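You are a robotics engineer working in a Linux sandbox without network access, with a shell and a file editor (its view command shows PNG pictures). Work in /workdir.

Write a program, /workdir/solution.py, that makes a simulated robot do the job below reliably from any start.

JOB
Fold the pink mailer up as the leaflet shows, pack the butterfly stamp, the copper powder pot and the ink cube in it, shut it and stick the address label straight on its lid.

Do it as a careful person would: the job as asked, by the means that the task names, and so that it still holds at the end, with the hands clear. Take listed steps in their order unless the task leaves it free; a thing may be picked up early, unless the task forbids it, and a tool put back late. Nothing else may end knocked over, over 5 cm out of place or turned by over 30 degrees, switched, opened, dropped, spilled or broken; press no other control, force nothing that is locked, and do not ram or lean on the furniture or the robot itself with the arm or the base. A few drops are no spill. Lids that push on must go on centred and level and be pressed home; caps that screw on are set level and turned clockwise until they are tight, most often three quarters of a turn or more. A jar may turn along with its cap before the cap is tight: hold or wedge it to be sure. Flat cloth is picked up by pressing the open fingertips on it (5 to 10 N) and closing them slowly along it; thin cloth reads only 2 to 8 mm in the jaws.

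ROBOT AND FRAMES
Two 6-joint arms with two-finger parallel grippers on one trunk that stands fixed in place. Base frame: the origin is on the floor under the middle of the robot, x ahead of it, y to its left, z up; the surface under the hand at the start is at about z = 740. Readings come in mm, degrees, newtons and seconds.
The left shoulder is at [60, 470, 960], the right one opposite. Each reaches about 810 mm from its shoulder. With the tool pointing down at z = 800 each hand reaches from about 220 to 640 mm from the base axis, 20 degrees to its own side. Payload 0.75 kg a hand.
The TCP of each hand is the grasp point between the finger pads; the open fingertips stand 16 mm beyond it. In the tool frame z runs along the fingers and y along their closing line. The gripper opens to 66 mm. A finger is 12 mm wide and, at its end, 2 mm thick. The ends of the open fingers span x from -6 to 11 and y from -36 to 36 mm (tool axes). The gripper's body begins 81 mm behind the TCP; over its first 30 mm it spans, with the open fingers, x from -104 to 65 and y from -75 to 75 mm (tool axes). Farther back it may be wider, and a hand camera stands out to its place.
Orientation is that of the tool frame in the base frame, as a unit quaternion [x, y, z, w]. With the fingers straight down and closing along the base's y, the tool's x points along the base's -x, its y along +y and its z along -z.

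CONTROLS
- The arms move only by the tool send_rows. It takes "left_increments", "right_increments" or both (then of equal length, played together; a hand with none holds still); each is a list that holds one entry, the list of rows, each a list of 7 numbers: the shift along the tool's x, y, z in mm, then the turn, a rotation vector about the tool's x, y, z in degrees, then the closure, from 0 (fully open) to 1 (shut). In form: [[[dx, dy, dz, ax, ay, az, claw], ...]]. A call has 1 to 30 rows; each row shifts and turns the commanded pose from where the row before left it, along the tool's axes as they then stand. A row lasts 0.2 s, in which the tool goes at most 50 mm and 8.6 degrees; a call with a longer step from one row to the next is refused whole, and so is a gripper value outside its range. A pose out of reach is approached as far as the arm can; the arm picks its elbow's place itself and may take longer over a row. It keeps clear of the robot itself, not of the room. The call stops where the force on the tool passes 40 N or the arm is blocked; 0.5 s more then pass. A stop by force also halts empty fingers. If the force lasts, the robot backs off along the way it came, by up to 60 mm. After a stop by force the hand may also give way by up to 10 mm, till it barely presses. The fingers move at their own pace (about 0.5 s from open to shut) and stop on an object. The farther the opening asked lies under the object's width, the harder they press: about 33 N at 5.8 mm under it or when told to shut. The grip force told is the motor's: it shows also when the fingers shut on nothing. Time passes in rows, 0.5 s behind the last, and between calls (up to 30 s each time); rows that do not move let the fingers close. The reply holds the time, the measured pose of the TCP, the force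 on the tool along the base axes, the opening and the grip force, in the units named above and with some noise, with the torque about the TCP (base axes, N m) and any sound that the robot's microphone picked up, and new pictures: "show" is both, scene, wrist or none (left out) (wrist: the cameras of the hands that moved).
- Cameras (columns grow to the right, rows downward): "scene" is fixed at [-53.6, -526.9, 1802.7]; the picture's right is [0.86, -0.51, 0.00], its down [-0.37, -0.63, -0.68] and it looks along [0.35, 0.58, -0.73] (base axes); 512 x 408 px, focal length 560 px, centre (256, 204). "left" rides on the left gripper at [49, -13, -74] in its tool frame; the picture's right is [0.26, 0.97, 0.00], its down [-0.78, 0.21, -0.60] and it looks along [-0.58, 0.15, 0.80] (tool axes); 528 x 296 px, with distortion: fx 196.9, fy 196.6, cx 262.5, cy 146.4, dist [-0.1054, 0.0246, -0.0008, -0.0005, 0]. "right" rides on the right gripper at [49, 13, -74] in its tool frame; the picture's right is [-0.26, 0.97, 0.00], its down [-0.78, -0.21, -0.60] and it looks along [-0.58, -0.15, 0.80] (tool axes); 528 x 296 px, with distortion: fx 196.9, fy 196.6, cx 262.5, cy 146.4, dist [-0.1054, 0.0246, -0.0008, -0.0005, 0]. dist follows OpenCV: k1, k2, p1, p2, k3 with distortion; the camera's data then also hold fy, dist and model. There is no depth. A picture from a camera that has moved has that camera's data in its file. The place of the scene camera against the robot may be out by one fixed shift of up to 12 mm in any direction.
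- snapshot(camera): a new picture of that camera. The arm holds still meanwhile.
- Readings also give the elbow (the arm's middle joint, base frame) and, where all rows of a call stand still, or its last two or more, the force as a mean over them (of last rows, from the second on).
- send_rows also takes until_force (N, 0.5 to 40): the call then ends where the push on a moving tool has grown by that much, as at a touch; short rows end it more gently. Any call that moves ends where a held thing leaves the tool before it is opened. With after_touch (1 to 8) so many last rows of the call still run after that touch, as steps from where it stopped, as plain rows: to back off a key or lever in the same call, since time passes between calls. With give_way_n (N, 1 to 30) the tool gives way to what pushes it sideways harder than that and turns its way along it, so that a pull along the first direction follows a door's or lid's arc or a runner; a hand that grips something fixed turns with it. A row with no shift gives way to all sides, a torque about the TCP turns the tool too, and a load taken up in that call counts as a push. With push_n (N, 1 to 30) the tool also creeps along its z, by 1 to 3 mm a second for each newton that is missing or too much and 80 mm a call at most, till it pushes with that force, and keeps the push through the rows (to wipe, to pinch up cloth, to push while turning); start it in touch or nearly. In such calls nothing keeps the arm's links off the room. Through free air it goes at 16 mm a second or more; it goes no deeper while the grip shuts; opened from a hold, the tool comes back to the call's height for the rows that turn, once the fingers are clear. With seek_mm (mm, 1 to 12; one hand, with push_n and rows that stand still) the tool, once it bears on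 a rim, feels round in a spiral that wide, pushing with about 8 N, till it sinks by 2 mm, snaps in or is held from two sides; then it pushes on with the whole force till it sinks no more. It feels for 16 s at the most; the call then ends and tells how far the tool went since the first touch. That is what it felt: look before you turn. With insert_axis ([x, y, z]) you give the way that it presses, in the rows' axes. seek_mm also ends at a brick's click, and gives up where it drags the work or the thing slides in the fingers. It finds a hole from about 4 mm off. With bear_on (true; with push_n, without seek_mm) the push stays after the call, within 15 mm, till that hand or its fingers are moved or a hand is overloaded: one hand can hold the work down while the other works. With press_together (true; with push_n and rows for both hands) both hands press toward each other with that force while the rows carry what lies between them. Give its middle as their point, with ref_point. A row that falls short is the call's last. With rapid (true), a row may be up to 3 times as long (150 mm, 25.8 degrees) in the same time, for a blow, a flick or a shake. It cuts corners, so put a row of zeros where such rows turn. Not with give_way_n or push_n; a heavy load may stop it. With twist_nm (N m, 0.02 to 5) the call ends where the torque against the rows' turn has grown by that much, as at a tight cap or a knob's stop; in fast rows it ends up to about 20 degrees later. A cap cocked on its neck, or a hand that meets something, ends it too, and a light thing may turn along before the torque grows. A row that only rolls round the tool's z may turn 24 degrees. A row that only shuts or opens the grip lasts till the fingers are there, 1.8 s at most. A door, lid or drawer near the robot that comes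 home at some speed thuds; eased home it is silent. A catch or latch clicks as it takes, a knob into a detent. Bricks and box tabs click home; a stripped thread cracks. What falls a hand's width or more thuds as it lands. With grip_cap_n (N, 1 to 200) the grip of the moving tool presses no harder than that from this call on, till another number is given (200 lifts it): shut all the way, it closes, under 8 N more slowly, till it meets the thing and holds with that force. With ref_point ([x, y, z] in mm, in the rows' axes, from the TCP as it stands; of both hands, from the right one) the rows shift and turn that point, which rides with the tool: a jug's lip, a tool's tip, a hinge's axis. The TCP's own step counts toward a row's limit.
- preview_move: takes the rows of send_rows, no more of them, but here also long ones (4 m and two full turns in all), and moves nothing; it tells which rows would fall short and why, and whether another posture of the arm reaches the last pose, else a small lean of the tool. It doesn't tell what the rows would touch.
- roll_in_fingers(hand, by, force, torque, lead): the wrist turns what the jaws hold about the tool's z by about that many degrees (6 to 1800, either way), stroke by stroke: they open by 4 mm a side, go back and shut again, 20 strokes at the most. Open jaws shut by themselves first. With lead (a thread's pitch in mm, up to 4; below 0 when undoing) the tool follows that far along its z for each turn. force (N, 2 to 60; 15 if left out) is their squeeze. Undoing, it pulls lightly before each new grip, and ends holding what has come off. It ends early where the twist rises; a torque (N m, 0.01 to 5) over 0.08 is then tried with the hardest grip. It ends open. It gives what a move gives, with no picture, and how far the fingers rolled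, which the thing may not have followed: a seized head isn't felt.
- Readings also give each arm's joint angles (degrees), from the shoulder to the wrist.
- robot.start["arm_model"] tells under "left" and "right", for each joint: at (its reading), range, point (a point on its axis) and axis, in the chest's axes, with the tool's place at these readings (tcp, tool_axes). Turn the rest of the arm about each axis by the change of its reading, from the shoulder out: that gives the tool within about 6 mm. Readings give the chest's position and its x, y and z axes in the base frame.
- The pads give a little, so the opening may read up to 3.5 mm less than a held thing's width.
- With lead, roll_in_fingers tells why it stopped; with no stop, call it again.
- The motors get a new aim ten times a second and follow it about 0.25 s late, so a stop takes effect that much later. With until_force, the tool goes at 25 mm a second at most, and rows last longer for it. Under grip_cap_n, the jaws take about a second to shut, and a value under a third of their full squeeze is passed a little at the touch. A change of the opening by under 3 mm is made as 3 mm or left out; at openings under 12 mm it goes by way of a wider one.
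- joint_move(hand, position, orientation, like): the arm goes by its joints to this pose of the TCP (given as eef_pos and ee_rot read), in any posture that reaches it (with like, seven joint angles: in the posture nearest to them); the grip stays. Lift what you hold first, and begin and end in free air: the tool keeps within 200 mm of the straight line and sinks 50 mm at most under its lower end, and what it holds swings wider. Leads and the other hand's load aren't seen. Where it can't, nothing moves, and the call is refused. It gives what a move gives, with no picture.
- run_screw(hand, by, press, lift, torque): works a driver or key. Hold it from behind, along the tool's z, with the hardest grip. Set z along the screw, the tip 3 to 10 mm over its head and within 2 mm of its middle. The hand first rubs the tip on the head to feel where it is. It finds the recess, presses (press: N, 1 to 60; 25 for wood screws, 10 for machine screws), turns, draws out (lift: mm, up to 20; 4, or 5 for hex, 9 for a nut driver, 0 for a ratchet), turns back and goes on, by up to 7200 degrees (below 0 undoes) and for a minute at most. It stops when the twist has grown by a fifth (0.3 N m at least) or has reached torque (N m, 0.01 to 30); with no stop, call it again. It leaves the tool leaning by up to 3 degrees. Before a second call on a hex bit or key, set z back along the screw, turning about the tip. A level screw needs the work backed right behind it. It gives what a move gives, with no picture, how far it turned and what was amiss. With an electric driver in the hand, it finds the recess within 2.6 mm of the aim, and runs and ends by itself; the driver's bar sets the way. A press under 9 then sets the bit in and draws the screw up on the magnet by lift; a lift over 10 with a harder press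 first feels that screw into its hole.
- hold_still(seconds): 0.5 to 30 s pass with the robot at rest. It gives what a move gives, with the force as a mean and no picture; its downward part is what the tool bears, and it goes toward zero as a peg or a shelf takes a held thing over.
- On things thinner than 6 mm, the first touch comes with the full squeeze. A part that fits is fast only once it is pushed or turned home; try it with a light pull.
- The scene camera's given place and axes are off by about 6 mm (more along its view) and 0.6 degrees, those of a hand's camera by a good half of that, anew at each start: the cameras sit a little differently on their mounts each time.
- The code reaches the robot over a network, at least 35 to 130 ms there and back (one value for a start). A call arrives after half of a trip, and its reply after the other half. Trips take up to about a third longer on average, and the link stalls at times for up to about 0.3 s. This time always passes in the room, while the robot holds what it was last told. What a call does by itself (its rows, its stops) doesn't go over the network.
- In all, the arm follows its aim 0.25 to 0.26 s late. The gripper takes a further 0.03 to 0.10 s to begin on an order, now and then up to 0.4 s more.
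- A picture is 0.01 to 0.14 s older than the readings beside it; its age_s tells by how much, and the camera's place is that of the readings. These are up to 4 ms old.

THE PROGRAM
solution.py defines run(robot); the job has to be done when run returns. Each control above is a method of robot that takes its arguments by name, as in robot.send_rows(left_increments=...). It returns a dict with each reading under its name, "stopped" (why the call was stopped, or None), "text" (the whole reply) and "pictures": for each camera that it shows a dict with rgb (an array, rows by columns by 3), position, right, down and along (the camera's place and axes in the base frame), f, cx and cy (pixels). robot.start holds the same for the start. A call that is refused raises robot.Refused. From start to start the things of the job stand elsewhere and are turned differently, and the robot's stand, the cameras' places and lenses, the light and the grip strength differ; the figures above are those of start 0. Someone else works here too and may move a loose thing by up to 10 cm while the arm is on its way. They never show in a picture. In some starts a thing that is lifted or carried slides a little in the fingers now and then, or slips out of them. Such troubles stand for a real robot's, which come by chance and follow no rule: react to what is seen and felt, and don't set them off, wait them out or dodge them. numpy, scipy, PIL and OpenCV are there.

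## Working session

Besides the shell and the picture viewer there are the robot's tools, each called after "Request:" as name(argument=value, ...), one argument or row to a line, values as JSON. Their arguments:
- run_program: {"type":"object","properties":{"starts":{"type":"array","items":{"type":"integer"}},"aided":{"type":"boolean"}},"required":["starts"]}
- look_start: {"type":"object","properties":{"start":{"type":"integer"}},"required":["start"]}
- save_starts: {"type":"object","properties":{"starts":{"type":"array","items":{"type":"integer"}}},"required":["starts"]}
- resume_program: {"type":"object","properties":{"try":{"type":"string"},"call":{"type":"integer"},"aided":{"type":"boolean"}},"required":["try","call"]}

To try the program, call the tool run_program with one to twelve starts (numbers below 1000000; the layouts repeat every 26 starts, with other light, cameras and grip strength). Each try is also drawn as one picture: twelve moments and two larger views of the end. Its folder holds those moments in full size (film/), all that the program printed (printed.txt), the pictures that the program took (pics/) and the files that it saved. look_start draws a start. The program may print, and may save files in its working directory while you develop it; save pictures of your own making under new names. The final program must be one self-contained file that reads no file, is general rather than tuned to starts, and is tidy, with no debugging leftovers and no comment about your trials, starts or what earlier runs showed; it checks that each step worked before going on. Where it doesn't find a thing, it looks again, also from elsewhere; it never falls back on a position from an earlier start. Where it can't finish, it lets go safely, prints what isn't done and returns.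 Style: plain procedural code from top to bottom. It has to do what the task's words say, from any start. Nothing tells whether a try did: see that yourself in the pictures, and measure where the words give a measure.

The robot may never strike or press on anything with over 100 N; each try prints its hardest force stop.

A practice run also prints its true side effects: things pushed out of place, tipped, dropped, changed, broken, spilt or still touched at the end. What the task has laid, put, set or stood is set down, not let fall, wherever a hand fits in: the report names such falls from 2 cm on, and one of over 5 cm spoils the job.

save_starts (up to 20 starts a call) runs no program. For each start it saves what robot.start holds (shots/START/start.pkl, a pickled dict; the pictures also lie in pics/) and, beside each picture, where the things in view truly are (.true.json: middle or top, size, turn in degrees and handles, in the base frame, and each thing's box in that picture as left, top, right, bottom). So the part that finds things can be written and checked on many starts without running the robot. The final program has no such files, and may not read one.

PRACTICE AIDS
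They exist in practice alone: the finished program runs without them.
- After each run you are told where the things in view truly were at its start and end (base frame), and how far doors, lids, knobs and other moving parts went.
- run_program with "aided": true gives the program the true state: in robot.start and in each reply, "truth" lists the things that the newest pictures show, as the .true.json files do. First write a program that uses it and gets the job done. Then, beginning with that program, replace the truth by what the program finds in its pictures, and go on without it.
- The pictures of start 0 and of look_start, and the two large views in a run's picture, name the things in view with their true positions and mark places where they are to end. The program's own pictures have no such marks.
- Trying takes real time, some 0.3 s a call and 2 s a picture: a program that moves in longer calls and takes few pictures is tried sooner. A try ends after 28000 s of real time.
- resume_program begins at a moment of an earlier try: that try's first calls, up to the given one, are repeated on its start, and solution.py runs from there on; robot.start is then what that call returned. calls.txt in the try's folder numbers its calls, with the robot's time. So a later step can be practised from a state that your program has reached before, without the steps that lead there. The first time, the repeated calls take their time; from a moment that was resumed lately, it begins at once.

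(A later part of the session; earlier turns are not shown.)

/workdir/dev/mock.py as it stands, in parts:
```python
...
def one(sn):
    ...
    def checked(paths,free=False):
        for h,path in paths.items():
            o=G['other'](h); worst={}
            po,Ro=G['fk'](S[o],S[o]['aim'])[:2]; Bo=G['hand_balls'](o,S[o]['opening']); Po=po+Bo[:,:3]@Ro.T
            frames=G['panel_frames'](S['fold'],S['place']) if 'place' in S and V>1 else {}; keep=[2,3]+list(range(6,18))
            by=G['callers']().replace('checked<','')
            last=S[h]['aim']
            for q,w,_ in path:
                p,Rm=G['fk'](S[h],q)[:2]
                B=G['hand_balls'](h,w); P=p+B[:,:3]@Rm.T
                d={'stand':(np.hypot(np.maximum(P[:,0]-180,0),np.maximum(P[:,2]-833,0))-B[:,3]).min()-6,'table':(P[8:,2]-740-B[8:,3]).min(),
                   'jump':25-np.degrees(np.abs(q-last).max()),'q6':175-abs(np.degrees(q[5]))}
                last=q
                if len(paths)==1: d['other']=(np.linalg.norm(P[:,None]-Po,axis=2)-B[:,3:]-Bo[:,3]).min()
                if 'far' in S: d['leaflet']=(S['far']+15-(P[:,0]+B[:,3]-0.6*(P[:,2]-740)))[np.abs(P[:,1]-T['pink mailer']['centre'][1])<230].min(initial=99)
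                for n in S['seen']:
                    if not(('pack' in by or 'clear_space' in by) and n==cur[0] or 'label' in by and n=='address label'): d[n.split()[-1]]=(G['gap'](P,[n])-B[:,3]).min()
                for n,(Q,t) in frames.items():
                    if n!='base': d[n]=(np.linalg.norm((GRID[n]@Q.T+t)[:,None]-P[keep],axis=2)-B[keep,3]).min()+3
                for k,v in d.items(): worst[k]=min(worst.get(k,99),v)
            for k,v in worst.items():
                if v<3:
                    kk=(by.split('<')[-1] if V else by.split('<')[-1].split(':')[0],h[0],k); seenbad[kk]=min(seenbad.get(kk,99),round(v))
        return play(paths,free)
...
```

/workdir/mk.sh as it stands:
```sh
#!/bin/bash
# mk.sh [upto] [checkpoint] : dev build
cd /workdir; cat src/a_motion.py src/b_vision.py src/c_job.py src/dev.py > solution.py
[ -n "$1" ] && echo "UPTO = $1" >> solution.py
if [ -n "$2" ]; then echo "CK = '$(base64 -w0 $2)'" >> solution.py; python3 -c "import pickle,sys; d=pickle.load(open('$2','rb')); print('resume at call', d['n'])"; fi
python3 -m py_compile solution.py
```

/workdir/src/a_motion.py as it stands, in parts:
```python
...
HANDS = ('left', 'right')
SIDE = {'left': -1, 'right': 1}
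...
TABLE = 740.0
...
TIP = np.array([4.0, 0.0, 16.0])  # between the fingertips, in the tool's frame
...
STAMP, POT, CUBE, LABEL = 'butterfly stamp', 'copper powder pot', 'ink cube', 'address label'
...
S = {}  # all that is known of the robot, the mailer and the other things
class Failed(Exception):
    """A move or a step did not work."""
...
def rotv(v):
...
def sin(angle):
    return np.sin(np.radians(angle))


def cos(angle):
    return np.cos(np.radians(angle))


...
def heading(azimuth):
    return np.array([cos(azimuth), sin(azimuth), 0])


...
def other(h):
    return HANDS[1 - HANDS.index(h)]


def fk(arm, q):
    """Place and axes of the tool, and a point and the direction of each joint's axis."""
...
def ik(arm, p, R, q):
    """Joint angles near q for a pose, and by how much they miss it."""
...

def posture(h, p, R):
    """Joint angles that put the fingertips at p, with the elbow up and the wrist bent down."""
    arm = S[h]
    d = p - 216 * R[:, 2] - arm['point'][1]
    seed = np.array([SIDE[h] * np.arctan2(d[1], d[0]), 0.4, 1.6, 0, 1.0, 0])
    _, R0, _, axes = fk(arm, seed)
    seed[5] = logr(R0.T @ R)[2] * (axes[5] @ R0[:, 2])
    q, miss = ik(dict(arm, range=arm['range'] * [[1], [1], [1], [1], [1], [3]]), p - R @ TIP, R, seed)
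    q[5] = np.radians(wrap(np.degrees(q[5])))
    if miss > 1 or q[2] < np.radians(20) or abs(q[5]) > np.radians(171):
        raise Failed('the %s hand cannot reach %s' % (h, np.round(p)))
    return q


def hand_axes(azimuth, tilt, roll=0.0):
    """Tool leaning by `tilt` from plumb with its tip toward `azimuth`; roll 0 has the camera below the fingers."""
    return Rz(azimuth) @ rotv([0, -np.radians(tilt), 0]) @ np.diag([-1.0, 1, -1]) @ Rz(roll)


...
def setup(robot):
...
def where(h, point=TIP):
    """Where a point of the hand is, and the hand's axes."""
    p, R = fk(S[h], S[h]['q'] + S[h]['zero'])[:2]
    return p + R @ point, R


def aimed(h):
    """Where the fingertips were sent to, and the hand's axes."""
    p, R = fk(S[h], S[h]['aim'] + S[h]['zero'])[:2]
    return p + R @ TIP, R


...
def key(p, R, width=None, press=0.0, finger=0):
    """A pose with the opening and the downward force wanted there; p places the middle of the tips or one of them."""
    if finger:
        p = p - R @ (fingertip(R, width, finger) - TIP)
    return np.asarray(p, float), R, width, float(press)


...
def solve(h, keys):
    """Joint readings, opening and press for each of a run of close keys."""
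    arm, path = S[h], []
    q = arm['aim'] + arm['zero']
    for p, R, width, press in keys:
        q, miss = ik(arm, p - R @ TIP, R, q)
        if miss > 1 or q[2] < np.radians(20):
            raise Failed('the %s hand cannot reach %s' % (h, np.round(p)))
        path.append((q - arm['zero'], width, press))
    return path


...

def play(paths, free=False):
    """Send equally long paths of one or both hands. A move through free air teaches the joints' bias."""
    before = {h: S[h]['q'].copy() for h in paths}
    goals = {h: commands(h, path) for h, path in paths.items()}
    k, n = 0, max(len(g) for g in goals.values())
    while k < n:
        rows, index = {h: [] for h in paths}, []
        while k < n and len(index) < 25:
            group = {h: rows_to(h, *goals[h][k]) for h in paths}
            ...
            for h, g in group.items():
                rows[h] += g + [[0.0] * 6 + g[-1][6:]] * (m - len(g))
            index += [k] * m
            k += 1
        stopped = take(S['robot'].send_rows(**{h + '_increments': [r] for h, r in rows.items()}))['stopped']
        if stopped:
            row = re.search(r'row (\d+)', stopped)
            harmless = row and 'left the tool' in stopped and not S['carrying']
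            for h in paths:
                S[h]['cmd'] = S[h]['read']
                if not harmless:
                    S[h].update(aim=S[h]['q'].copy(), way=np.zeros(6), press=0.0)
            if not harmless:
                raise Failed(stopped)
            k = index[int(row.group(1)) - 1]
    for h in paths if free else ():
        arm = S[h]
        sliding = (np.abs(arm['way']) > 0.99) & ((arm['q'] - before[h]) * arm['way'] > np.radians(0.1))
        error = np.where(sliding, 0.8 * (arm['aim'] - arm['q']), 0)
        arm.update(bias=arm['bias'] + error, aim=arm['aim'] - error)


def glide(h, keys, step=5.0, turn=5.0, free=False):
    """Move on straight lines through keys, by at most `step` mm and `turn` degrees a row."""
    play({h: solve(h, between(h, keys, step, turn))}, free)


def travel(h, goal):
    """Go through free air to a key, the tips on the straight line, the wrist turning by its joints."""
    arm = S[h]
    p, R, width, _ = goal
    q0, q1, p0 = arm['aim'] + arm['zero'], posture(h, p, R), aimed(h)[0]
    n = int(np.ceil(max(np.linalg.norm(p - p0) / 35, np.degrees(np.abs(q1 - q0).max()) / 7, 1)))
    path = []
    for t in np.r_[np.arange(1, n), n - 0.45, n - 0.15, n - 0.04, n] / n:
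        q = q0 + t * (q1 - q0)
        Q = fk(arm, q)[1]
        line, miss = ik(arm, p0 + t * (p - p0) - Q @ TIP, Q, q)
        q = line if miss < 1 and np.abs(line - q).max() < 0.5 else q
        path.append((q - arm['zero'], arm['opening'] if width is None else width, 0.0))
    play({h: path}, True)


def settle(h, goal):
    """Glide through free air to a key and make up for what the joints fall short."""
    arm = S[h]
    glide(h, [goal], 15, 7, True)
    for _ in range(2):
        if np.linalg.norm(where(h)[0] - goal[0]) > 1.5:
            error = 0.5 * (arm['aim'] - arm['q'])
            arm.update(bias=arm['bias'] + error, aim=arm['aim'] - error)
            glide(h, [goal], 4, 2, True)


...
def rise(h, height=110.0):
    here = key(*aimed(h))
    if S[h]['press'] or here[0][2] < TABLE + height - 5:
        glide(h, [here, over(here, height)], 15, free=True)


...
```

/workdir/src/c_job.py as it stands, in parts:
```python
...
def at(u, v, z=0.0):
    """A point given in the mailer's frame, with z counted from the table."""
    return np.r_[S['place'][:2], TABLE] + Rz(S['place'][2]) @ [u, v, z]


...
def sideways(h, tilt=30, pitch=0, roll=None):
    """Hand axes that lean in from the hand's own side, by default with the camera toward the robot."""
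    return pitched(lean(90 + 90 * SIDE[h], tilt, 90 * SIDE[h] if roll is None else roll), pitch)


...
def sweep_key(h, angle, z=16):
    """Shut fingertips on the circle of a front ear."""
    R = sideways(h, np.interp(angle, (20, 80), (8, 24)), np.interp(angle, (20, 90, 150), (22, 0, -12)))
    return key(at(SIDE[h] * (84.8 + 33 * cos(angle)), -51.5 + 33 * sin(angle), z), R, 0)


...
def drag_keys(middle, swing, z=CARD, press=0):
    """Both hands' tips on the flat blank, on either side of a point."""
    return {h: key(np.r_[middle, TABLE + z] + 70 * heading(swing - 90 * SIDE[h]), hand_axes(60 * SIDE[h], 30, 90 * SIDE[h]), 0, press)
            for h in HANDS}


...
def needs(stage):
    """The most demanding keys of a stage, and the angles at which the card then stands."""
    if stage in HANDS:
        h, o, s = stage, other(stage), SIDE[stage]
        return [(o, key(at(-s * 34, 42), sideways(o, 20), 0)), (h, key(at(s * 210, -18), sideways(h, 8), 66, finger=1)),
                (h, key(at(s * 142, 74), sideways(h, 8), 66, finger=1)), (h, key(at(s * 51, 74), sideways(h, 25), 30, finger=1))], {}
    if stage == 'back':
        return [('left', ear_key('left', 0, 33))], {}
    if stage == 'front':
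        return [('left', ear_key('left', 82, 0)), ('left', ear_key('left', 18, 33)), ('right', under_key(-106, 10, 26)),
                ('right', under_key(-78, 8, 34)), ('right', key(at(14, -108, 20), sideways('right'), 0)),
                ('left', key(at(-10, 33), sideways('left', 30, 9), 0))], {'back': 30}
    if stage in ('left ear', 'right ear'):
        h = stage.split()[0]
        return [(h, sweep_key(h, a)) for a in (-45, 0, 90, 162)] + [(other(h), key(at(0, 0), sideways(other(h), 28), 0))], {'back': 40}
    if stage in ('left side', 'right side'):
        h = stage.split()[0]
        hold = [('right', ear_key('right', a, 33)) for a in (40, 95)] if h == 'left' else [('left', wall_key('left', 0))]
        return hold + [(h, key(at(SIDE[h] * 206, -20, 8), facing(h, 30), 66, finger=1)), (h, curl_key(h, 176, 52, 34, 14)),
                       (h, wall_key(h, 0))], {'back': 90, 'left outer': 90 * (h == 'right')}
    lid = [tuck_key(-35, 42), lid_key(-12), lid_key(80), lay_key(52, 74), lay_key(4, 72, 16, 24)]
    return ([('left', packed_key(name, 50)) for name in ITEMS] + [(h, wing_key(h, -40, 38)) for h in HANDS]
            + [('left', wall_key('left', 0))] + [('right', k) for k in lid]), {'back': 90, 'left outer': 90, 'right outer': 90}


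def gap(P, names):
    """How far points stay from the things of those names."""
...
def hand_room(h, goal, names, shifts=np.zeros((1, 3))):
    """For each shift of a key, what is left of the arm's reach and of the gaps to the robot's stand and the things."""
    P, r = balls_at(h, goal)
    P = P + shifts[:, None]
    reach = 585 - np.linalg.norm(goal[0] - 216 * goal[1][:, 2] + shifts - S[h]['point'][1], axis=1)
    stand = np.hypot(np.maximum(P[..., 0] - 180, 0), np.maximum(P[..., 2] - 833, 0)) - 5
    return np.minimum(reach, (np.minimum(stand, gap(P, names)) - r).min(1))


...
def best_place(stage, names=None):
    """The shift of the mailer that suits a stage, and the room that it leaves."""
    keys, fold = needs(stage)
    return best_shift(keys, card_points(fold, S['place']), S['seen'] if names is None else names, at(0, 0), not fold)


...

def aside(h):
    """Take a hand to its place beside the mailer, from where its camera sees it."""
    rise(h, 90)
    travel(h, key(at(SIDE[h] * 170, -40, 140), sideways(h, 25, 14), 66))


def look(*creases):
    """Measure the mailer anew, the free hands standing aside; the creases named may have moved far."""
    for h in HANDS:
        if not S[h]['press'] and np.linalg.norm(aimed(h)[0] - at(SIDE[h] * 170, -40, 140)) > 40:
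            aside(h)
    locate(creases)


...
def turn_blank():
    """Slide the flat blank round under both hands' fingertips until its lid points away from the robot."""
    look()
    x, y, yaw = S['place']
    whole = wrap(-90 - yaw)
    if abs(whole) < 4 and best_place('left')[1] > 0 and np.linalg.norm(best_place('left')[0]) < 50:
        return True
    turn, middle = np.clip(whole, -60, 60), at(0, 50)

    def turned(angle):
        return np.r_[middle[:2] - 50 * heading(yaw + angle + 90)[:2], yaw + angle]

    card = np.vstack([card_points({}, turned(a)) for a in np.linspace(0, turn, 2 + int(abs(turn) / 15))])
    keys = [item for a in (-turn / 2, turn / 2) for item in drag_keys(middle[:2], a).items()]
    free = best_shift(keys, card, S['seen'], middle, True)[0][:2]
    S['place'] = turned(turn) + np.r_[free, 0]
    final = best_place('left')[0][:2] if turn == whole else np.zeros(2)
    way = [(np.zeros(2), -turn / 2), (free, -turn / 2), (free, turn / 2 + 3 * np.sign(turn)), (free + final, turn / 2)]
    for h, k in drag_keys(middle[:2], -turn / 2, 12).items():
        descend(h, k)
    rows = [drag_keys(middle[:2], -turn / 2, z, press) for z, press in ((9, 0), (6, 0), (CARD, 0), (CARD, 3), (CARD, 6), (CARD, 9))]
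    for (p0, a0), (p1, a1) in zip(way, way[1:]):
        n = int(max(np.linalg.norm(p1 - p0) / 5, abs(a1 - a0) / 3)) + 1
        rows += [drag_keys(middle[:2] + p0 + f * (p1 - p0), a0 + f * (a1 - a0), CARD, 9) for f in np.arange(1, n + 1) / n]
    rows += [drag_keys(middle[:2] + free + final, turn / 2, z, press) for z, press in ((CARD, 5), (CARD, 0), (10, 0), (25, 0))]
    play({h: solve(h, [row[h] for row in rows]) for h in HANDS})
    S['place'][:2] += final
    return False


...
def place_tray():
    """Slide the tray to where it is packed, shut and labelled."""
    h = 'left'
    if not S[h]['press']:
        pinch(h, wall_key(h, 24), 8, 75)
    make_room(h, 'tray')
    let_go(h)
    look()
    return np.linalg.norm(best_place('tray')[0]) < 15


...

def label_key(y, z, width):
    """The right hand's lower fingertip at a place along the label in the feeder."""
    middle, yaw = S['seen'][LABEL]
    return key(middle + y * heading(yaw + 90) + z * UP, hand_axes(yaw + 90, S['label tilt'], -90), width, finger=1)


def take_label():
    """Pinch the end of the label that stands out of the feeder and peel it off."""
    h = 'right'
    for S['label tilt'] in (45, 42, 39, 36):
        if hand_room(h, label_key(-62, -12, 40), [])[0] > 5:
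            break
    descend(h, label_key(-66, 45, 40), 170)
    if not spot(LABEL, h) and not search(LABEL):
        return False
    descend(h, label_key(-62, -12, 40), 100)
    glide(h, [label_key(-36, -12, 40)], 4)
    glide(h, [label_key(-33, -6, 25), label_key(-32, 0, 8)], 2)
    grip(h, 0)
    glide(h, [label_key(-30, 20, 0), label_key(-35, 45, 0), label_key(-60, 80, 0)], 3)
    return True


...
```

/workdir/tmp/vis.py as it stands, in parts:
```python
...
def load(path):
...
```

```bash
cd /workdir && python3 - <<'E'
import pickle, numpy as np, json, glob
G={}; exec(''.join(open('/workdir/src/%s.py'%n).read() for n in ('a_motion','b_vision','c_job')),G); globals().update(G)
np.set_printoptions(precision=1,suppress=True,linewidth=200)
class Rb: start=pickle.load(open('/workdir/shots/5/start.pkl','rb'))
setup(Rb)
a=S['right']; p,R,P,A=fk(a,np.zeros(6)); print(P,A,p,sep='\n')
for z in (0,60,120):
  print(z,[ (r,int(np.degrees(posture('left',np.array([60+r,470,740.+z]),hand_axes(0,0,0))[4]))) for r in (150,200,250,300,350,400,450,500,550)])
for s in range(26):
    T={}
    for f in glob.glob(f'shots/{s}/pics/*.true.json'):
        for t in json.load(open(f))['things']: T[t['name']]=t
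    S['seen'][LABEL]=np.array(T[LABEL]['centre']),T[LABEL]['yaw']
    out=[]
    for tilt in (45,35):
        S['label tilt']=tilt
        for k in (label_key(-62,-12,40),label_key(-32,0,0),label_key(-60,80,0)):
            try: out.append('%4d %3d %4d'%tuple(np.degrees(posture('right',*k[:2])[3:])))
            except Failed: out.append('     no      ')
    print(s,' | '.join(out))
E
```

```text
[[  60.  -470.   911.9]
 [  60.  -470.   960. ]
 [ 119.5 -470.  1260. ]
 [ 119.5 -470.  1460. ]
 [ 119.5 -470.  1560.1]
 [ 119.6 -470.  1664.8]]
[[ 0.  0.  1.]
 [ 0.  1.  0.]
 [ 0.  1.  0.]
 [-0. -0.  1.]
 [-0.  1. -0.]
 [-0.  0.  1.]]
[ 119.5 -470.  1759.8]
0 [(150, 11), (200, 16), (250, 22), (300, 28), (350, 34), (400, 40), (450, 47), (500, 55), (550, 65)]
60 [(150, 33), (200, 34), (250, 36), (300, 40), (350, 44), (400, 49), (450, 55), (500, 62), (550, 72)]
120 [(150, 53), (200, 51), (250, 50), (300, 52), (350, 55), (400, 59), (450, 64), (500, 71), (550, 80)]
0   14 -12 -101 |   15 -10 -102 |  -54   3  -32 |  -22   5  -64 |  -17   7  -69 |   -7  18  -80
1 -144  28   74 | -145  27   74 |  -84  17   12 | -116  12   43 | -113  11   39 |  -36  20  -38
2  -91  40   59 |  -94  38   59 |  -65  46   27 |  -75  30   36 |  -76  29   34 |  -48  42    6
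3 -112  16   39 | -109  15   35 |  -68  16   -6 |  -49  14  -24 |  -44  15  -30 |  -28  25  -46
4   -1 -23  -89 |    0 -22  -89 |  -14  -1  -76 |   -3  -4  -87 |   -3  -3  -86 |    1  14  -91
5  -63  51   40 |  -64  50   40 |  -54  59   27 |  -51  45   26 |  -51  44   24 |  -42  56   14
6 -139  29   73 | -142  29   73 |  -81  20   11 | -114  14   44 | -112  13   41 |  -38  22  -33
7 -106  26   46 | -106  25   44 |  -74  27   11 |  -69  19    7 |  -66  19    2 |  -42  29  -21
8  -73  44   43 |  -75  43   43 |  -59  52   26 |  -58  38   25 |  -58  37   23 |  -45  49    9
9  -59  54   36 |  -60  53   35 |  -52  62   25 |  -47  49   23 |  -48  48   21 |  -41  59   13
10  -70  47   47 |  -72  46   47 |  -57  56   30 |  -58  40   31 |  -58  39   29 |  -44  52   15
11 -113  25   51 | -114  24   49 |  -77  24   12 |  -74  17    9 |  -71  17    4 |  -41  26  -24
12  -58  52   21 |  -59  51   20 |  -52  59   12 |  -44  50    7 |  -44  49    5 |  -39  59    0
13  -71  42   33 |  -72  41   32 |  -59  49   18 |  -54  38   13 |  -53  38   11 |  -43  48    1
14  -60  53   33 |  -61  52   32 |  -53  61   22 |  -47  48   19 |  -47  48   17 |  -41  58   10
15 -151  31   79 | -154  30   80 |  -75  15    0 | -132  12   56 | -132  11   55 |  -29  21  -47
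16  -68  48   49 |  -71  47   48 |  -56  57   32 |  -57  41   33 |  -58  40   31 |  -44  53   17
17 -124  27   62 | -125  26   61 |  -80  24   16 |  -91  16   26 |  -88  15   22 |  -43  25  -22
18 -107  35   62 | -110  34   62 |  -71  37   22 |  -86  23   35 |  -86  22   33 |  -48  34   -5
19  -77  39   36 |  -78  38   35 |  -62  45   18 |  -58  34   14 |  -57  34   12 |  -44  44    0
20 -130  30   69 | -133  29   69 |  -79  24   15 | -104  16   38 | -102  15   35 |  -43  25  -24
21  -66  45   28 |  -66  44   26 |  -56  52   15 |  -49  42   10 |  -49  42    8 |  -41  51    0
22 -101  35   58 | -103  34   57 |  -70  38   23 |  -80  25   31 |  -80  24   29 |  -48  36   -2
23 -120  22   53 | -120  21   51 |  -78  20    9 |  -74  14    4 |  -69  14    0 |  -38  24  -32
24  -53  60   28 |  -54  59   27 |  -49  68   19 |  -42  56   17 |  -42  56   16 |  -38  66   10
25  -65  39   14 |  -64  38   12 |  -55  45    2 |  -44  39   -7 |  -43  40   -9 |  -37  48  -15
```

```bash
cd /workdir && python3 - <<'E'
p='/workdir/src/a_motion.py'; s=open(p).read()
s=s.replace('''def posture(h, p, R):''','''def tips_at(arm, p, q):
    """The joint angles q with the first three changed so that the fingertips are at p."""
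    q = q.copy()
    for _ in range(5):
        tcp, R, points, axes = fk(arm, q)
        J = np.cross(axes[:3], tcp + R @ TIP - points[:3]).T
        q[:3] += np.linalg.solve(J.T @ J + 100 * np.eye(3), J.T @ (p - tcp - R @ TIP))
    return q


def posture(h, p, R):''')
s=s.replace('''        q, miss = ik(arm, p - R @ TIP, R, q)
        if miss > 1 or q[2] < np.radians(20):
            raise Failed('the %s hand cannot reach %s' % (h, np.round(p)))
        path.append''','''        before = q[3]
        q, miss = ik(arm, p - R @ TIP, R, q)
        spin = q[3] - before - np.clip(q[3] - before, -0.15, 0.15)
        if spin and abs(q[4]) < 0.2:  # the wrist is nearly straight: lean a little rather than spin the forearm
            q, miss = tips_at(arm, p, q + [0, 0, 0, -spin, q[4] * (np.cos(spin) - 1), spin]), 0
        if miss > 1 or q[2] < np.radians(20):
            raise Failed('the %s hand cannot reach %s' % (h, np.round(p)))
        path.append''')
s=s.replace('''        Q = fk(arm, q)[1]
        line, miss = ik(arm, p0 + t * (p - p0) - Q @ TIP, Q, q)
        q = line if miss < 1 and np.abs(line - q).max() < 0.5 else q
''','''        line = tips_at(arm, p0 + t * (p - p0), q)
        q = line if np.abs(line - q).max() < 0.6 and line[2] > np.radians(20) else q
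''')
s=s.replace('''    for h in paths if free else ():
        arm = S[h]
        sliding = (np.abs(arm['way']) > 0.99) & ((arm['q'] - before[h]) * arm['way'] > np.radians(0.1))
        error = np.where(sliding, 0.8 * (arm['aim'] - arm['q']), 0)
        arm.update(bias=arm['bias'] + error, aim=arm['aim'] - error)
''','''    for h in paths:
        arm = S[h]
        if abs(arm['q'][3] - arm['aim'][3]) > 0.3:
            arm['aim'] = ik(arm, *fk(arm, arm['aim'])[:2], arm['q'])[0]
        if free:
            learn(arm, 0.8 * (np.abs(arm['way']) > 0.99) * ((arm['q'] - before[h]) * arm['way'] > np.radians(0.1)))
''')
s=s.replace('''def play(paths, free=False):''','''def learn(arm, share):
    """Take a share of what the joints fall short of their aim as their bias."""
    error = np.clip(arm['bias'] + share * (arm['aim'] - arm['q']), -0.04, 0.04) - arm['bias']
    arm.update(bias=arm['bias'] + error, aim=arm['aim'] - error)


def play(paths, free=False):''')
s=s.replace('''    arm = S[h]
    glide(h, [goal], 15, 7, True)''','''    glide(h, [goal], 15, 7, True)''')
s=s.replace('''            error = 0.5 * (arm['aim'] - arm['q'])
            arm.update(bias=arm['bias'] + error, aim=arm['aim'] - error)
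''','''            learn(S[h], 0.5)
''')
open(p,'w').write(s)
p='/workdir/src/c_job.py'; s=open(p).read()
s=s.replace('''    """For each shift of a key, what is left of the arm's reach and of the gaps to the robot's stand and the things."""''','''    """For each shift of a key, the least that is left of the arm's reach, the wrist's bend and the gaps to stand and things."""''')
s=s.replace('''    reach = 585 - np.linalg.norm(goal[0] - 216 * goal[1][:, 2] + shifts - S[h]['point'][1], axis=1)
''','''    x, y, z = (goal[0] - 216 * goal[1][:, 2] + shifts - S[h]['point'][1]).T
    level = np.hypot(x, y)
    span = np.hypot(level, z)
    slope = np.arctan2(z, level) - np.arccos(np.minimum((span ** 2 - 3450) / (600 * span), 1))
    forearm = np.c_[x / level * np.cos(slope), y / level * np.cos(slope), np.sin(slope)]
    bend = np.degrees(np.arccos(np.minimum(forearm @ goal[1][:, 2], 1)))
''')
s=s.replace("    return np.minimum(reach, (np.minimum(stand, gap(P, names)) - r).min(1))","    return np.min([585 - span, 1.5 * (bend - 8), (np.minimum(stand, gap(P, names)) - r).min(1)], axis=0)")
s=s.replace('''def aside(h):
    """Take a hand to its place beside the mailer, from where its camera sees it."""
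    rise(h, 90)
    travel(h, key(at(SIDE[h] * 170, -40, 140), sideways(h, 25, 14), 66))
''','''def aside(h):
    """Take a hand to its place beside the mailer, from where its camera sees it."""
    goal = key(at(0, 0, 140) - [40, SIDE[h] * 170, 0], rotv([0, -0.25, 0]) @ hand_axes(90 * SIDE[h], 25, 90 * SIDE[h]), 66)
    if np.linalg.norm(aimed(h)[0] - goal[0]) > 40:
        rise(h, 90)
        travel(h, goal)
''')
s=s.replace("        if not S[h]['press'] and np.linalg.norm(aimed(h)[0] - at(SIDE[h] * 170, -40, 140)) > 40:","        if not S[h]['press']:")
s=s.replace("""    if abs(whole) < 4 and best_place('left')[1] > 0 and np.linalg.norm(best_place('left')[0]) < 50:""","""    if abs(whole) < 4 and np.linalg.norm(best_place('left')[0]) < 20:""")
s=s.replace('''    for S['label tilt'] in (45, 42, 39, 36):
        if hand_room(h, label_key(-62, -12, 40), [])[0] > 5:
            break
''','''    room = {tilt: min(8, hand_room(h, label_key(-62, -12, 40, tilt), [])[0]) - 0.2 * abs(tilt - 45) for tilt in range(36, 55, 3)}
    S['label tilt'] = max(room, key=room.get)
''')
s=s.replace("def label_key(y, z, width):","def label_key(y, z, width, tilt=None):").replace("hand_axes(yaw + 90, S['label tilt'], -90)","hand_axes(yaw + 90, tilt or S['label tilt'], -90)")
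open(p,'w').write(s)
E
sed -i "s/if v<3:/if v<3 and not (k=='stamp' and v>-1):/" dev/mock.py
(python3 dev/mock.py 0 2 4 5 7 > tmp/mockA.txt 2>&1 &  python3 dev/mock.py 13 15 19 25 11 > tmp/mockB.txt 2>&1; wait); cat tmp/mockA.txt tmp/mockB.txt | cut -c1-260
```

```text
 0 L(325,115|16) R(325,115|16) B(325,115|16) F(390,120|9) F(390,120|9) Rear(390,120|11) Lear(365,95|8) Lside(350,45|13) Rside(345,-25|14) tray(385,45|1) calls 380 t 984
      fold_front_ear l stand -13, fold_front_ear l jump -37
 2 L(330,115|14) R(330,115|13) B(330,115|22) F(395,115|14) F(395,115|14) Rear(395,115|29) Lear(395,50|14) Lside(375,25|14) Rside(440,85|13) tray(395,15|15) calls 377 t 964
 4 L(385,57|14) R(385,57|14) B(380,65|15) F(395,65|14) F(395,65|14) Rear(395,65|34) Lear(395,65|11) Lside(375,25|14) Rside(375,25|9) tray(395,15|15) calls 370 t 937
 5 L(385,5|14) R(385,5|14) B(365,35|10) F(395,25|14) F(395,25|14) Rear(395,25|14) Lear(395,25|14) Lside(395,5|12) Rside(395,5|13) tray(395,5|15) calls 359 t 901
 7 
   !! Trouble while trying to turn the blank: the right hand cannot reach [ 335. -161.  823.] 
   !! FAILED step 2 the right hand cannot reach [ 335. -161.  823.] at call 45: [300. -50. 180.]  calls 33 t 110
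      turn_blank l stand 2
13 L(360,55|15) R(360,55|15) B(360,55|15) F(395,55|14) F(395,55|14) Rear(395,55|32) Lear(395,55|13) Lside(375,25|14) Rside(390,-10|14) tray(395,-10|14) calls 371 t 943
15 
   !! step 2 (turn the blank) took 4 tries L(280,145|13) R(280,145|15) B(280,145|25) F(395,115|14) F(395,115|14) Rear(395,115|21) Lear(395,50|14) Lside(375,25|14) Rside(435,105|12) tray(395,15|15) calls 401 t 1036
      turn_blank l jump -41
19 L(280,145|13) R(280,145|15) B(280,145|21) F(395,115|14) F(395,115|14) Rear(395,115|29) Lear(365,85|9) Lside(350,45|13) Rside(320,-25|14) tray(390,25|10) calls 382 t 983
      turn_blank l jump -6, fold_front_ear l stand -13, fold_front_ear l jump -25, pack l leaflet 0
25 L(370,85|15) R(370,85|10) B(370,85|15) F(395,85|14) F(395,85|14) Rear(395,85|34) Lear(395,50|14) Lside(375,25|14) Rside(390,-10|14) tray(395,-10|14) calls 371 t 939
11 L(345,2|14) R(345,2|14) B(340,15|16) F(395,15|14) F(395,15|14) Rear(395,15|22) Lear(395,15|19) Lside(390,10|14) Rside(390,10|11) tray(395,10|15) calls 371 t 936
```

```bash
cd /workdir && python3 - <<'E'
p='/workdir/src/c_job.py'; s=open(p).read()
s=s.replace('''    return {h: key(np.r_[middle, TABLE + z] + 70 * heading(swing - 90 * SIDE[h]), hand_axes(60 * SIDE[h], 30, 90 * SIDE[h]), 0, press)
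            for h in HANDS}
''','''    keys = {}
    for h, s in SIDE.items():
        p = np.r_[middle, TABLE + z] + 72 * heading(swing - 90 * s)
        tilt = np.interp(np.linalg.norm((p - S[h]['point'][1])[:2]), (420, 700), (10, 36))
        keys[h] = key(p, hand_axes(65 * s, tilt, 90 * s), 0, press)
    return keys
''')
s=s.replace('''        return [(h, sweep_key(h, a)) for a in (-45, 0, 90, 162)] + [(other(h), key(at(0, 0), sideways(other(h), 28), 0))], {'back': 40}''',
'''        return [(h, key(at(SIDE[h] * 108, -100, 16), sweep_key(h, 0)[1], 0)), (h, sweep_key(h, 90)), (h, sweep_key(h, 162)),
                (other(h), key(at(0, 0), sideways(other(h), 28), 0))], {'back': 35}''')
s=s.replace("1.5 * (bend - 8)","bend - 1")
open(p,'w').write(s)
p='/workdir/dev/mock.py'; s=open(p).read()
s=s.replace("for q,w,_ in path:\n","for i,(q,w,_) in enumerate(path):\n                if len(paths)>1: po,Ro=G['fk'](S[o],paths[o][i][0])[:2]; Po=po+Bo[:,:3]@Ro.T\n").replace("if len(paths)==1: d['other']","d['other']")
open(p,'w').write(s)
E
(python3 dev/mock.py 0 2 7 8 > tmp/mockA.txt 2>&1 &  python3 dev/mock.py 15 19 16 17 > tmp/mockB.txt 2>&1; wait); cat tmp/mockA.txt tmp/mockB.txt | cut -c1-260; ./mk.sh
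```

```text
 0 L(325,115|16) R(325,115|16) B(325,115|16) F(390,120|9) F(390,120|9) Rear(395,130|15) Lear(385,110|5) Lside(350,45|13) Rside(350,45|10) tray(385,45|1) 
   !! Trouble while trying to stick the label on: the right hand cannot reach [ 426. -170.  881.] 
   !! FAILED step 20 could not stick the label on at call 371: [385.  45. -90.] F=88 B=95 lid=90 tuck=90 Lfe=85 Lbe=91 Lout=90 Ltop=90 Lin=90 Lwing=100 Rfe= calls 359 t 908
      fold_front_ear l jump -32
 2 L(330,115|14) R(330,115|13) B(330,115|22) F(395,115|14) F(395,115|14) Rear(395,115|15) Lear(395,90|14) Lside(355,40|16) Rside(420,85|14) tray(395,15|15) calls 377 t 967
      fold_front_ear l jump 2
 7 
   !! step 2 (turn the blank) took 4 tries L(280,-10|15) R(280,-10|15) B(280,-10|38) F(395,-5|14) F(395,-5|14) Rear(395,-5|15) Lear(395,-5|15) Lside(395,-5|15) Rside(395,-5|16) tray(395,-5|15) calls 388 t 984
 8 MOVE stamp L(292,-75|16) R(292,-75|16) B(290,-40|14) F(395,-10|14) F(395,-10|14) Rear(395,-10|17) Lear(395,-10|12) Lside(395,-10|14) Rside(395,-10|15) tray(395,-10|12) calls 374 t 935
15 
   !! step 2 (turn the blank) took 4 tries L(285,55|20) R(285,55|20) B(285,55|30) F(395,55|14) F(395,55|14) Rear(395,55|15) Lear(395,55|15) Lside(375,25|14) Rside(420,105|14) tray(395,15|15) calls 396 t 1019
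19 L(299,103|19) R(299,103|19) B(299,103|19) F(395,105|14) F(395,105|14) Rear(395,105|15) Lear(395,95|12) Lside(350,45|13) Rside(350,45|10) tray(390,25|10) calls 376 t 958
      fold_front_ear l jump -13, pack l jump -13
16 MOVE stamp L(285,-89|17) R(285,-89|15) B(285,-35|15) F(400,5|16) F(400,5|16) Rear(400,5|16) Lear(400,5|21) Lside(400,5|13) Rside(400,5|14) tray(400,5|20) calls 374 t 933
17 L(370,85|15) R(370,85|10) B(370,85|15) F(395,85|14) F(395,85|14) Rear(395,85|15) Lear(395,85|14) Lside(370,30|13) Rside(410,120|13) tray(395,15|15) calls 378 t 963
      fold_front_ear l jump 3
```

```bash
cd /workdir && python3 - <<'E'
p='/workdir/src/a_motion.py'; s=open(p).read()
s=s.replace("        if spin and abs(q[4]) < 0.2:  #","        if abs(q[4]) < 0.2:  #")
open(p,'w').write(s)
p='/workdir/dev/mock.py'; s=open(p).read()
s=s.replace("            for k,v in worst.items():\n","            if V and worst['jump']<3: print(by,np.degrees([S[h]['aim']]+[x[0] for x in path])[:,3:].round().tolist())\n            for k,v in worst.items():\n")
open(p,'w').write(s)
E
(V=1 python3 dev/mock.py 0 > tmp/mockA.txt 2>&1 & V=1 python3 dev/mock.py 19 > tmp/mockB.txt 2>&1; wait); cat tmp/mockA.txt tmp/mockB.txt | cut -c1-460
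```

```text
glide<fold_front_ear:1118 [[-70.0, 14.0, 121.0], [-69.0, 14.0, 119.0], [-68.0, 13.0, 117.0], [-67.0, 13.0, 116.0], [-66.0, 13.0, 114.0], [-65.0, 13.0, 112.0], [-65.0, 12.0, 111.0], [-64.0, 12.0, 109.0], [-63.0, 12.0, 107.0], [-62.0, 12.0, 105.0], [-60.0, 12.0, 103.0], [-58.0, 12.0, 100.0], [-49.0, 11.0, 90.0], [-41.0, 8.0, 80.0], [-32.0, 8.0, 70.0], [24.0, 13.0, 13.0], [35.0, 16.0, 1.0], [41.0, 20.0, -5.0], [45.0, 24.0, -9.0], [47.0, 27.0, -10.0], [45.0, 3
 0 L(325,115|16) R(325,115|16) B(325,115|16) F(390,120|9) F(390,120|9) Rear(395,130|15) Lear(385,110|5) Lside(350,45|13) Rside(350,45|10) tray(385,45|1) calls 379 t 977
      fold_front_ear:1118 l jump -32, stick_label:1335 r q6 0
glide<fold_front_ear:1118 [[-62.0, 15.0, 113.0], [-62.0, 15.0, 112.0], [-61.0, 14.0, 110.0], [-60.0, 14.0, 108.0], [-58.0, 14.0, 106.0], [-58.0, 14.0, 104.0], [-57.0, 14.0, 103.0], [-56.0, 13.0, 102.0], [-55.0, 13.0, 100.0], [-54.0, 13.0, 98.0], [-52.0, 13.0, 95.0], [-50.0, 13.0, 93.0], [-43.0, 12.0, 84.0], [-34.0, 11.0, 74.0], [3.0, 12.0, 36.0], [20.0, 14.0, 18.0], [31.0, 17.0, 7.0], [38.0, 21.0, -0.0], [42.0, 25.0, -4.0], [44.0, 28.0, -6.0], [42.0, 31.0,
glide<rise<descend<pack:1220 [[104.0, 9.0, -127.0], [95.0, 9.0, -118.0], [87.0, 9.0, -110.0], [49.0, 12.0, -71.0], [39.0, 15.0, -61.0], [32.0, 18.0, -54.0], [27.0, 21.0, -48.0], [25.0, 22.0, -46.0], [24.0, 23.0, -45.0], [23.0, 24.0, -45.0], [23.0, 24.0, -44.0]]
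19 L(299,103|19) R(299,103|19) B(299,103|19) F(395,105|14) F(395,105|14) Rear(395,105|15) Lear(395,95|12) Lside(350,45|13) Rside(350,45|10) tray(390,25|10) calls 376 t 958
      fold_front_ear:1118 l jump -13, pack:1220 l jump -13
```

```bash
cd /workdir && ./mk.sh
```

```text
(no output)
```

Request:
run_program(
  starts=[5],
  aided=true,
)

```text
start 5: the program ran to its end; ended at 695 s after 353 calls; force stops 2, the hardest at 43 N; side effects: none; picture: runs/060_start5/film.png
truly, at the start (base frame, mm): pink mailer middle [389.0, 17.0, 741.0], turned -90.0 degrees; butterfly stamp middle [602.0, 315.0, 752.0], turned -46.0 degrees; pink mailer inside top [393.0, 17.0, 743.0], turned -90.0 degrees; copper powder pot middle [434.0, 269.0, 758.0], turned 44.0 degrees; ink cube middle [339.0, 267.0, 750.0], turned 86.0 degrees; address label middle [443.0, -284.0, 815.0], turned -119.0 degrees; pink mailer left inner wall middle [388.0, 190.0, 741.0], turned to 0.0 degrees (shut 90.0, open 0.0); pink mailer left wall top middle [388.0, 161.0, 741.0], turned to -0.0 degrees (shut 90.0, open 0.0); pink mailer left outer wall middle [388.0, 132.0, 741.0], turned to -0.0 degrees (shut 90.0, open 0.0); pink mailer left back ear middle [465.0, 124.0, 741.0], turned to 0.0 degrees (shut 90.0, open 0.0); pink mailer left front ear middle [312.0, 123.0, 741.0], turned to -0.0 degrees (shut 90.0, open 0.0); pink mailer front wall middle [311.0, 16.0, 741.0], turned to 0.0 degrees (shut 90.0, open 0.0); pink mailer right front ear middle [313.0, -91.0, 741.0], turned to -0.0 degrees (shut 90.0, open 0.0); pink mailer left lid wing middle [543.0, 114.0, 741.0], turned to 0.0 degrees (shut 90.0, open 0.0); pink mailer right outer wall middle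 [390.0, -98.0, 741.0], turned to -0.0 degrees (shut 90.0, open 0.0); pink mailer right wall top middle [390.0, -128.0, 741.0], turned to -0.0 degrees (shut 90.0, open 0.0)
truly, at the end (base frame, mm): pink mailer middle [536.0, 0.0, 777.0], turned 158.0 degrees; butterfly stamp middle [602.0, 315.0, 752.0], turned -46.0 degrees; copper powder pot middle [434.0, 269.0, 758.0], turned 44.0 degrees; ink cube middle [339.0, 267.0, 750.0], turned 86.0 degrees; address label middle [443.0, -284.0, 815.0], turned -119.0 degrees; pink mailer right inner wall middle [373.0, 55.0, 786.0], turned to 24.8 degrees (shut 90.0, open 0.0); pink mailer right wall top middle [401.0, 53.0, 778.0], turned to 0.6 degrees (shut 90.0, open 0.0); pink mailer right lid wing middle [394.0, -96.0, 742.0], turned to 1.4 degrees (shut 90.0, open 0.0); pink mailer right front ear middle [452.0, 40.0, 822.0], turned to 69.6 degrees (shut 90.0, open 0.0); pink mailer tuck flap middle [457.0, -198.0, 742.0], turned to 0.6 degrees (shut 90.0, open 0.0); pink mailer right outer wall middle [429.0, 42.0, 777.0], turned to 0.9 degrees (shut 90.0, open 0.0); pink mailer lid middle [484.0, -131.0, 742.0], turned to 0.6 degrees (shut 90.0, open 0.0); label feeder middle [477.0, -302.0, 777.0], turned -119.0 degrees; pink mailer right back ear middle [427.0, -25.0, 763.0], turned to 72.6 degrees (shut 90.0, open 0.0); pink mailer back wall middle [512.0, -60.0, 742.0], turned to 42.5 degrees (shut 90.0, open 0.0); pink mailer front wall middle [544.0, 22.0, 834.0], turned to 80.6 degrees (shut 90.0, open 0.0)
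truly, parts that move: pink mailer left inner wall turns from 90 (shut) to 0 (open) degrees: 0 at the start, 0 to 127.7 on the way, 60.1 at the end; pink mailer left wall top turns from 90 (shut) to 0 (open) degrees: -0 at the start, -0 to 59.9 on the way, 32.9 at the end; pink mailer left outer wall turns from 90 (shut) to 0 (open) degrees: -0 at the start, -0.1 to 111.9 on the way, 61 at the end; pink mailer left back ear turns from 90 (shut) to 0 (open) degrees: 0 at the start, 0 to 172 on the way, 90.6 at the end; pink mailer left front ear turns from 90 (shut) to 0 (open) degrees: -0 at the start, -59.5 to 167.6 on the way, 88.1 at the end; pink mailer front wall turns from 90 (shut) to 0 (open) degrees: 0 at the start, 0 to 155.6 on the way, 80.6 at the end; pink mailer right front ear turns from 90 (shut) to 0 (open) degrees: -0 at the start, -59.5 to 172 on the way, 69.6 at the end; pink mailer left lid wing turns from 90 (shut) to 0 (open) degrees: 0 at the start, -3.5 to 1.2 on the way, 1.2 at the end
left [-0.8 -0.6  0.3  2.8 -0.1 -1.6] [ 7.  -3.  -3.1] [-0.1  0.   0. ]
right [-0.1 -0.4  0.3  0.  -0.1  0.9] [1.2 1.2 2.1] [-0.2 -0.2  0. ]
calibrated on 12 of 12 chi 0.39
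Trouble while trying to roll the left side wall: stopped in row 12 (left hand): the force on the tool passed its limit at 40 N (the readings are from after the stop); the commanded pose is now the measured one
Trouble while trying to roll the left side wall: stopped in row 10 (right hand): the force on the tool passed its limit at 43 N (the readings are from after the stop); the commanded pose is now the measured one
FAILED step 12 could not roll the left side wall at call 353: [542.  11. 158.] T=43 F=70 B=42 Lfe=86 Lbe=91 Lout=90 Ltop=33 Lin=61 Rfe=70 Rbe=73 Rin=25
```

```bash
cd /workdir && cut -c1-170 runs/060_start5/notes.txt; cat > tmp/log.py <<'E'
import pickle,sys,glob,numpy as np
d=glob.glob(f'/workdir/runs/{sys.argv[1]}*')[0]
f=open(d+'/log.pkl','rb'); a,b=int(sys.argv[2]),int(sys.argv[3]); hs=sys.argv[4:] or ['left','right']
def s(v): return '%4.0f %4.0f %4.0f'%tuple(v)
while True:
    try: r=pickle.load(f)
    except EOFError: break
    if a<=r['n']<=b: print(r['n'],*['| %s %s off %s P%2.0f F %s w%2.0f'%(h[0],s(r[h]['tip']),s(r[h]['off']),r[h]['press'],s(r[h]['F']),r[h]['w']) for h in hs],'<'.join(r['by'].split('<')[-2:]))
E
```

```text
   0 == 0 find the things
  35 gauge [ 0.4 -2.2 -0.1]
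  39 == 1 clear a space for folding
  39 == 2 turn the blank
  43 [389.  15. -90.]  | moved [ 0.  0. -0.] | turn_blank:981
  43 == 3 fold the left back ear
  50 [383.   3. -90.]  | moved [-1.6  2.8  0. ] | fold_back_ear:1033
  63 [385.   3. -90.] Lbe=91 | moved [ 2.  -0.  -0.9] | fold_back_ear:1042
  63 == 4 lift the left inner wall
  69 [385.   4. -91.] Lbe=91 | moved [ 0.  1. -0.] | lift_inner_wall:1050
  78 [386.   2. -91.] Lbe=91 Lin=25 | moved [ 1.  -2.  -0.7] | lift_inner_wall:1053
  78 == 5 fold the right back ear
  85 [387.   1. -91.] Lbe=91 Lin=25 | moved [ 1. -1.  0.] | fold_back_ear:1033
  98 [388.   1. -91.] Lbe=91 Lin=25 Rbe=91 | moved [ 1.  -0.   0.4] | fold_back_ear:1042
  98 == 6 lift the right inner wall
 104 [388.   1. -91.] Lbe=91 Lin=25 Rbe=91 | moved [0. 0. 0.] | lift_inner_wall:1050
 113 [388.   2. -90.] Lbe=91 Lin=25 Rbe=91 Rin=25 | moved [0.  1.  0.7] | lift_inner_wall:1053
 113 == 7 lift the front wall
 122 [367.  31. -90.] Lbe=91 Lin=25 Rbe=91 Rin=25 | moved [ 2.4 -4.1  0. ] | start_front_wall:1070
 134 [396.  19. -90.] T=17 B=35 Lbe=90 Lin=25 Rbe=91 Rin=25 | moved [ 1.2 -1.2 -0.2] | start_front_wall:1077
 151 [403.  16. -88.] F=40 B=34 Lbe=87 Lin=25 Rbe=90 Rin=25 | moved [ 7.2 -3.   2.4] | start_front_wall:1087
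 151 == 8 fold the front wall
 157 [403.  16. -88.] F=40 B=34 Lbe=87 Lin=25 Rbe=90 Rin=25 | moved [0. 0. 0.] | fold_front_wall:1097
 168 [403.  16. -88.] F=86 B=34 Lfe=-29 Lbe=87 Lin=25 Rfe=-29 Rbe=90 Rin=25 | moved [0.  0.  0.2] | fold_front_wall:1104
 168 == 9 fold the right front ear
 177 [403.  16. -88.] F=82 B=34 Lfe=-29 Lbe=87 Lin=25 Rfe=-29 Rbe=90 Rin=25 | moved [0. 0. 0.] | fold_front_ear:1114
 188 [402.  17. -88.] F=77 B=34 Lfe=-29 Lbe=87 Lin=25 Rfe=89 Rbe=90 Rin=25 | moved [-1.   1.  -0.2] | fold_front_ear:1121
 188 == 10 fold the left front ear
 196 [402.  17. -88.] F=77 B=34 Lfe=-29 Lbe=87 Lin=25 Rfe=89 Rbe=90 Rin=25 | moved [0.  0.  0.2] | fold_front_ear:1114
 206 [401.  16. -88.] F=79 B=34 Lfe=86 Lbe=87 Lin=25 Rfe=89 Rbe=90 Rin=25 | moved [-1. -1.  0.] | fold_front_ear:1121
 206 == 11 set the front wall upright
 214 [401.  16. -88.] F=79 B=34 Lfe=86 Lbe=87 Lin=25 Rfe=89 Rbe=90 Rin=25 | moved [0. 0. 0.] | right_front_wall:1130
 221 [401.  16. -88.] F=87 B=34 Lfe=86 Lbe=87 Lin=25 Rfe=89 Rbe=90 Rin=25 | moved [ 0.   0.  -0.2] | right_front_wall:1135
 221 == 12 roll the left side wall
 231 [393.  -2. -88.] F=87 B=34 Lfe=86 Lbe=87 Lin=25 Rfe=89 Rbe=90 Rin=25 | moved [-1.6  2.8  0.3] | roll_side:1160
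 240 [391.  -4. -86.] F=87 B=81 Lfe=86 Lbe=87 Lin=25 Rfe=89 Rbe=93 Rin=25 | moved [-2.  -2.   1.5] | roll_side:1167
 248 [391.  -4. -86.] F=87 B=82 Lfe=86 Lbe=87 Lout=34 Lin=26 Rfe=89 Rbe=92 Rin=25 | moved [0. 0. 0.] | roll_side:1170
 273 [397.  -0. -90.] F=87 B=92 Lfe=86 Lbe=87 Lout=90 Ltop=90 Lin=69 Rfe=88 Rbe=87 Rin=25 | moved [ 6.  4. -4.] | roll_side:1196
 276 [397.  -0. -90.] F=87 B=78 Lfe=86 Lbe=87 Lout=90 Ltop=90 Lin=69 Rfe=88 Rbe=91 Rin=25 | moved [0. 0. 0.] | roll_side:1167
 283 TEXT ['stops so far: 1, the hardest at 40 N', 'stopped in row 12 (left hand): the force on the tool passed its limit at 40 N (the readings are from after the stop); 
 284 TEXT ['stops so far: 1, the hardest at 40 N']
 285 TEXT ['stops so far: 1, the hardest at 40 N']
 286 TEXT ['stops so far: 1, the hardest at 40 N']
 287 TEXT ['stops so far: 1, the hardest at 40 N']
 288 TEXT ['stops so far: 1, the hardest at 40 N']
 289 TEXT ['stops so far: 1, the hardest at 40 N']
 290 TEXT ['stops so far: 1, the hardest at 40 N']
 291 TEXT ['stops so far: 1, the hardest at 40 N']
 293 [395.  14. -90.] F=87 B=95 Lfe=86 Lbe=91 Lout=42 Ltop=31 Lin=67 Rfe=89 Rbe=91 Rin=25 | moved [-2.  14.   0.4] | 
 294 TEXT ['stops so far: 1, the hardest at 40 N']
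 295 TEXT ['stops so far: 1, the hardest at 40 N']
 296 TEXT ['stops so far: 1, the hardest at 40 N']
 297 TEXT ['stops so far: 1, the hardest at 40 N']
 298 TEXT ['stops so far: 1, the hardest at 40 N']
 299 TEXT ['stops so far: 1, the hardest at 40 N']
 300 TEXT ['stops so far: 1, the hardest at 40 N']
 301 TEXT ['stops so far: 1, the hardest at 40 N']
 303 [391.  -0. -89.] F=87 B=95 Lfe=86 Lbe=91 Lout=42 Ltop=31 Lin=67 Rfe=89 Rbe=91 Rin=25 | moved [-3.6  4.8  0.3] | roll_side:1160
 304 TEXT ['stops so far: 1, the hardest at 40 N']
 305 TEXT ['stops so far: 1, the hardest at 40 N']
 306 TEXT ['stops so far: 1, the hardest at 40 N']
 307 TEXT ['stops so far: 1, the hardest at 40 N']
 308 TEXT ['stops so far: 1, the hardest at 40 N']
 309 TEXT ['stops so far: 1, the hardest at 40 N']
 310 TEXT ['stops so far: 1, the hardest at 40 N']
 311 TEXT ['stops so far: 1, the hardest at 40 N']
 313 [392.   1. -90.] T=11 F=84 B=48 Lfe=86 Lbe=91 Lout=42 Ltop=31 Lin=67 Rfe=89 Rbe=90 Rout=2 Rin=25 | moved [ 1.1  1.  -0.7] | roll_side:1167
 314 TEXT ['stops so far: 1, the hardest at 40 N']
 315 TEXT ['stops so far: 1, the hardest at 40 N']
 316 TEXT ['stops so far: 1, the hardest at 40 N']
 317 TEXT ['stops so far: 1, the hardest at 40 N']
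 318 TEXT ['stops so far: 1, the hardest at 40 N']
 319 TEXT ['stops so far: 1, the hardest at 40 N']
 320 TEXT ['stops so far: 1, the hardest at 40 N']
 321 TEXT ['stops so far: 1, the hardest at 40 N']
 322 TEXT ['stops so far: 1, the hardest at 40 N']
 323 TEXT ['stops so far: 1, the hardest at 40 N']
 324 TEXT ['stops so far: 1, the hardest at 40 N']
 325 TEXT ['stops so far: 1, the hardest at 40 N']
 326 TEXT ['stops so far: 1, the hardest at 40 N']
 327 TEXT ['stops so far: 1, the hardest at 40 N']
 328 TEXT ['stops so far: 1, the hardest at 40 N']
 329 TEXT ['stops so far: 1, the hardest at 40 N']
 330 TEXT ['stops so far: 1, the hardest at 40 N']
 331 TEXT ['stops so far: 1, the hardest at 40 N']
 332 TEXT ['stops so far: 1, the hardest at 40 N']
 333 TEXT ['stops so far: 1, the hardest at 40 N']
 334 TEXT ['stops so far: 1, the hardest at 40 N', 'stopped in row 5 (right hand): the held thing left the tool; the commanded pose is now the measured one']
 335 TEXT ['stops so far: 1, the hardest at 40 N']
 338 [394.   1. -90.] F=70 B=41 Lfe=86 Lbe=91 Lout=90 Ltop=33 Lin=61 Rfe=82 Rbe=88 Rin=25 | moved [ 1.9 -0.   0. ] | roll_side:1196
 339 TEXT ['stops so far: 1, the hardest at 40 N']
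 340 TEXT ['stops so far: 1, the hardest at 40 N']
 341 TEXT ['stops so far: 1, the hardest at 40 N']
 342 TEXT ['stops so far: 1, the hardest at 40 N']
 343 TEXT ['stops so far: 1, the hardest at 40 N']
 344 TEXT ['stops so far: 1, the hardest at 40 N']
 345 TEXT ['stops so far: 2, the hardest at 43 N', 'stopped in row 10 (right hand): the force on the tool passed its limit at 43 N (the readings are from after the stop);
 346 TEXT ['stops so far: 2, the hardest at 43 N']
 347 TEXT ['stops so far: 2, the hardest at 43 N']
 348 TEXT ['stops so far: 2, the hardest at 43 N']
 349 TEXT ['stops so far: 2, the hardest at 43 N']
 350 TEXT ['stops so far: 2, the hardest at 43 N']
 351 TEXT ['stops so far: 2, the hardest at 43 N']
 353 [542.  11. 158.] T=43 F=70 B=42 Lfe=86 Lbe=91 Lout=90 Ltop=33 Lin=61 Rfe=70 Rbe=73 Rin=25 | moved [147.1   9.7 248.2] | 
```

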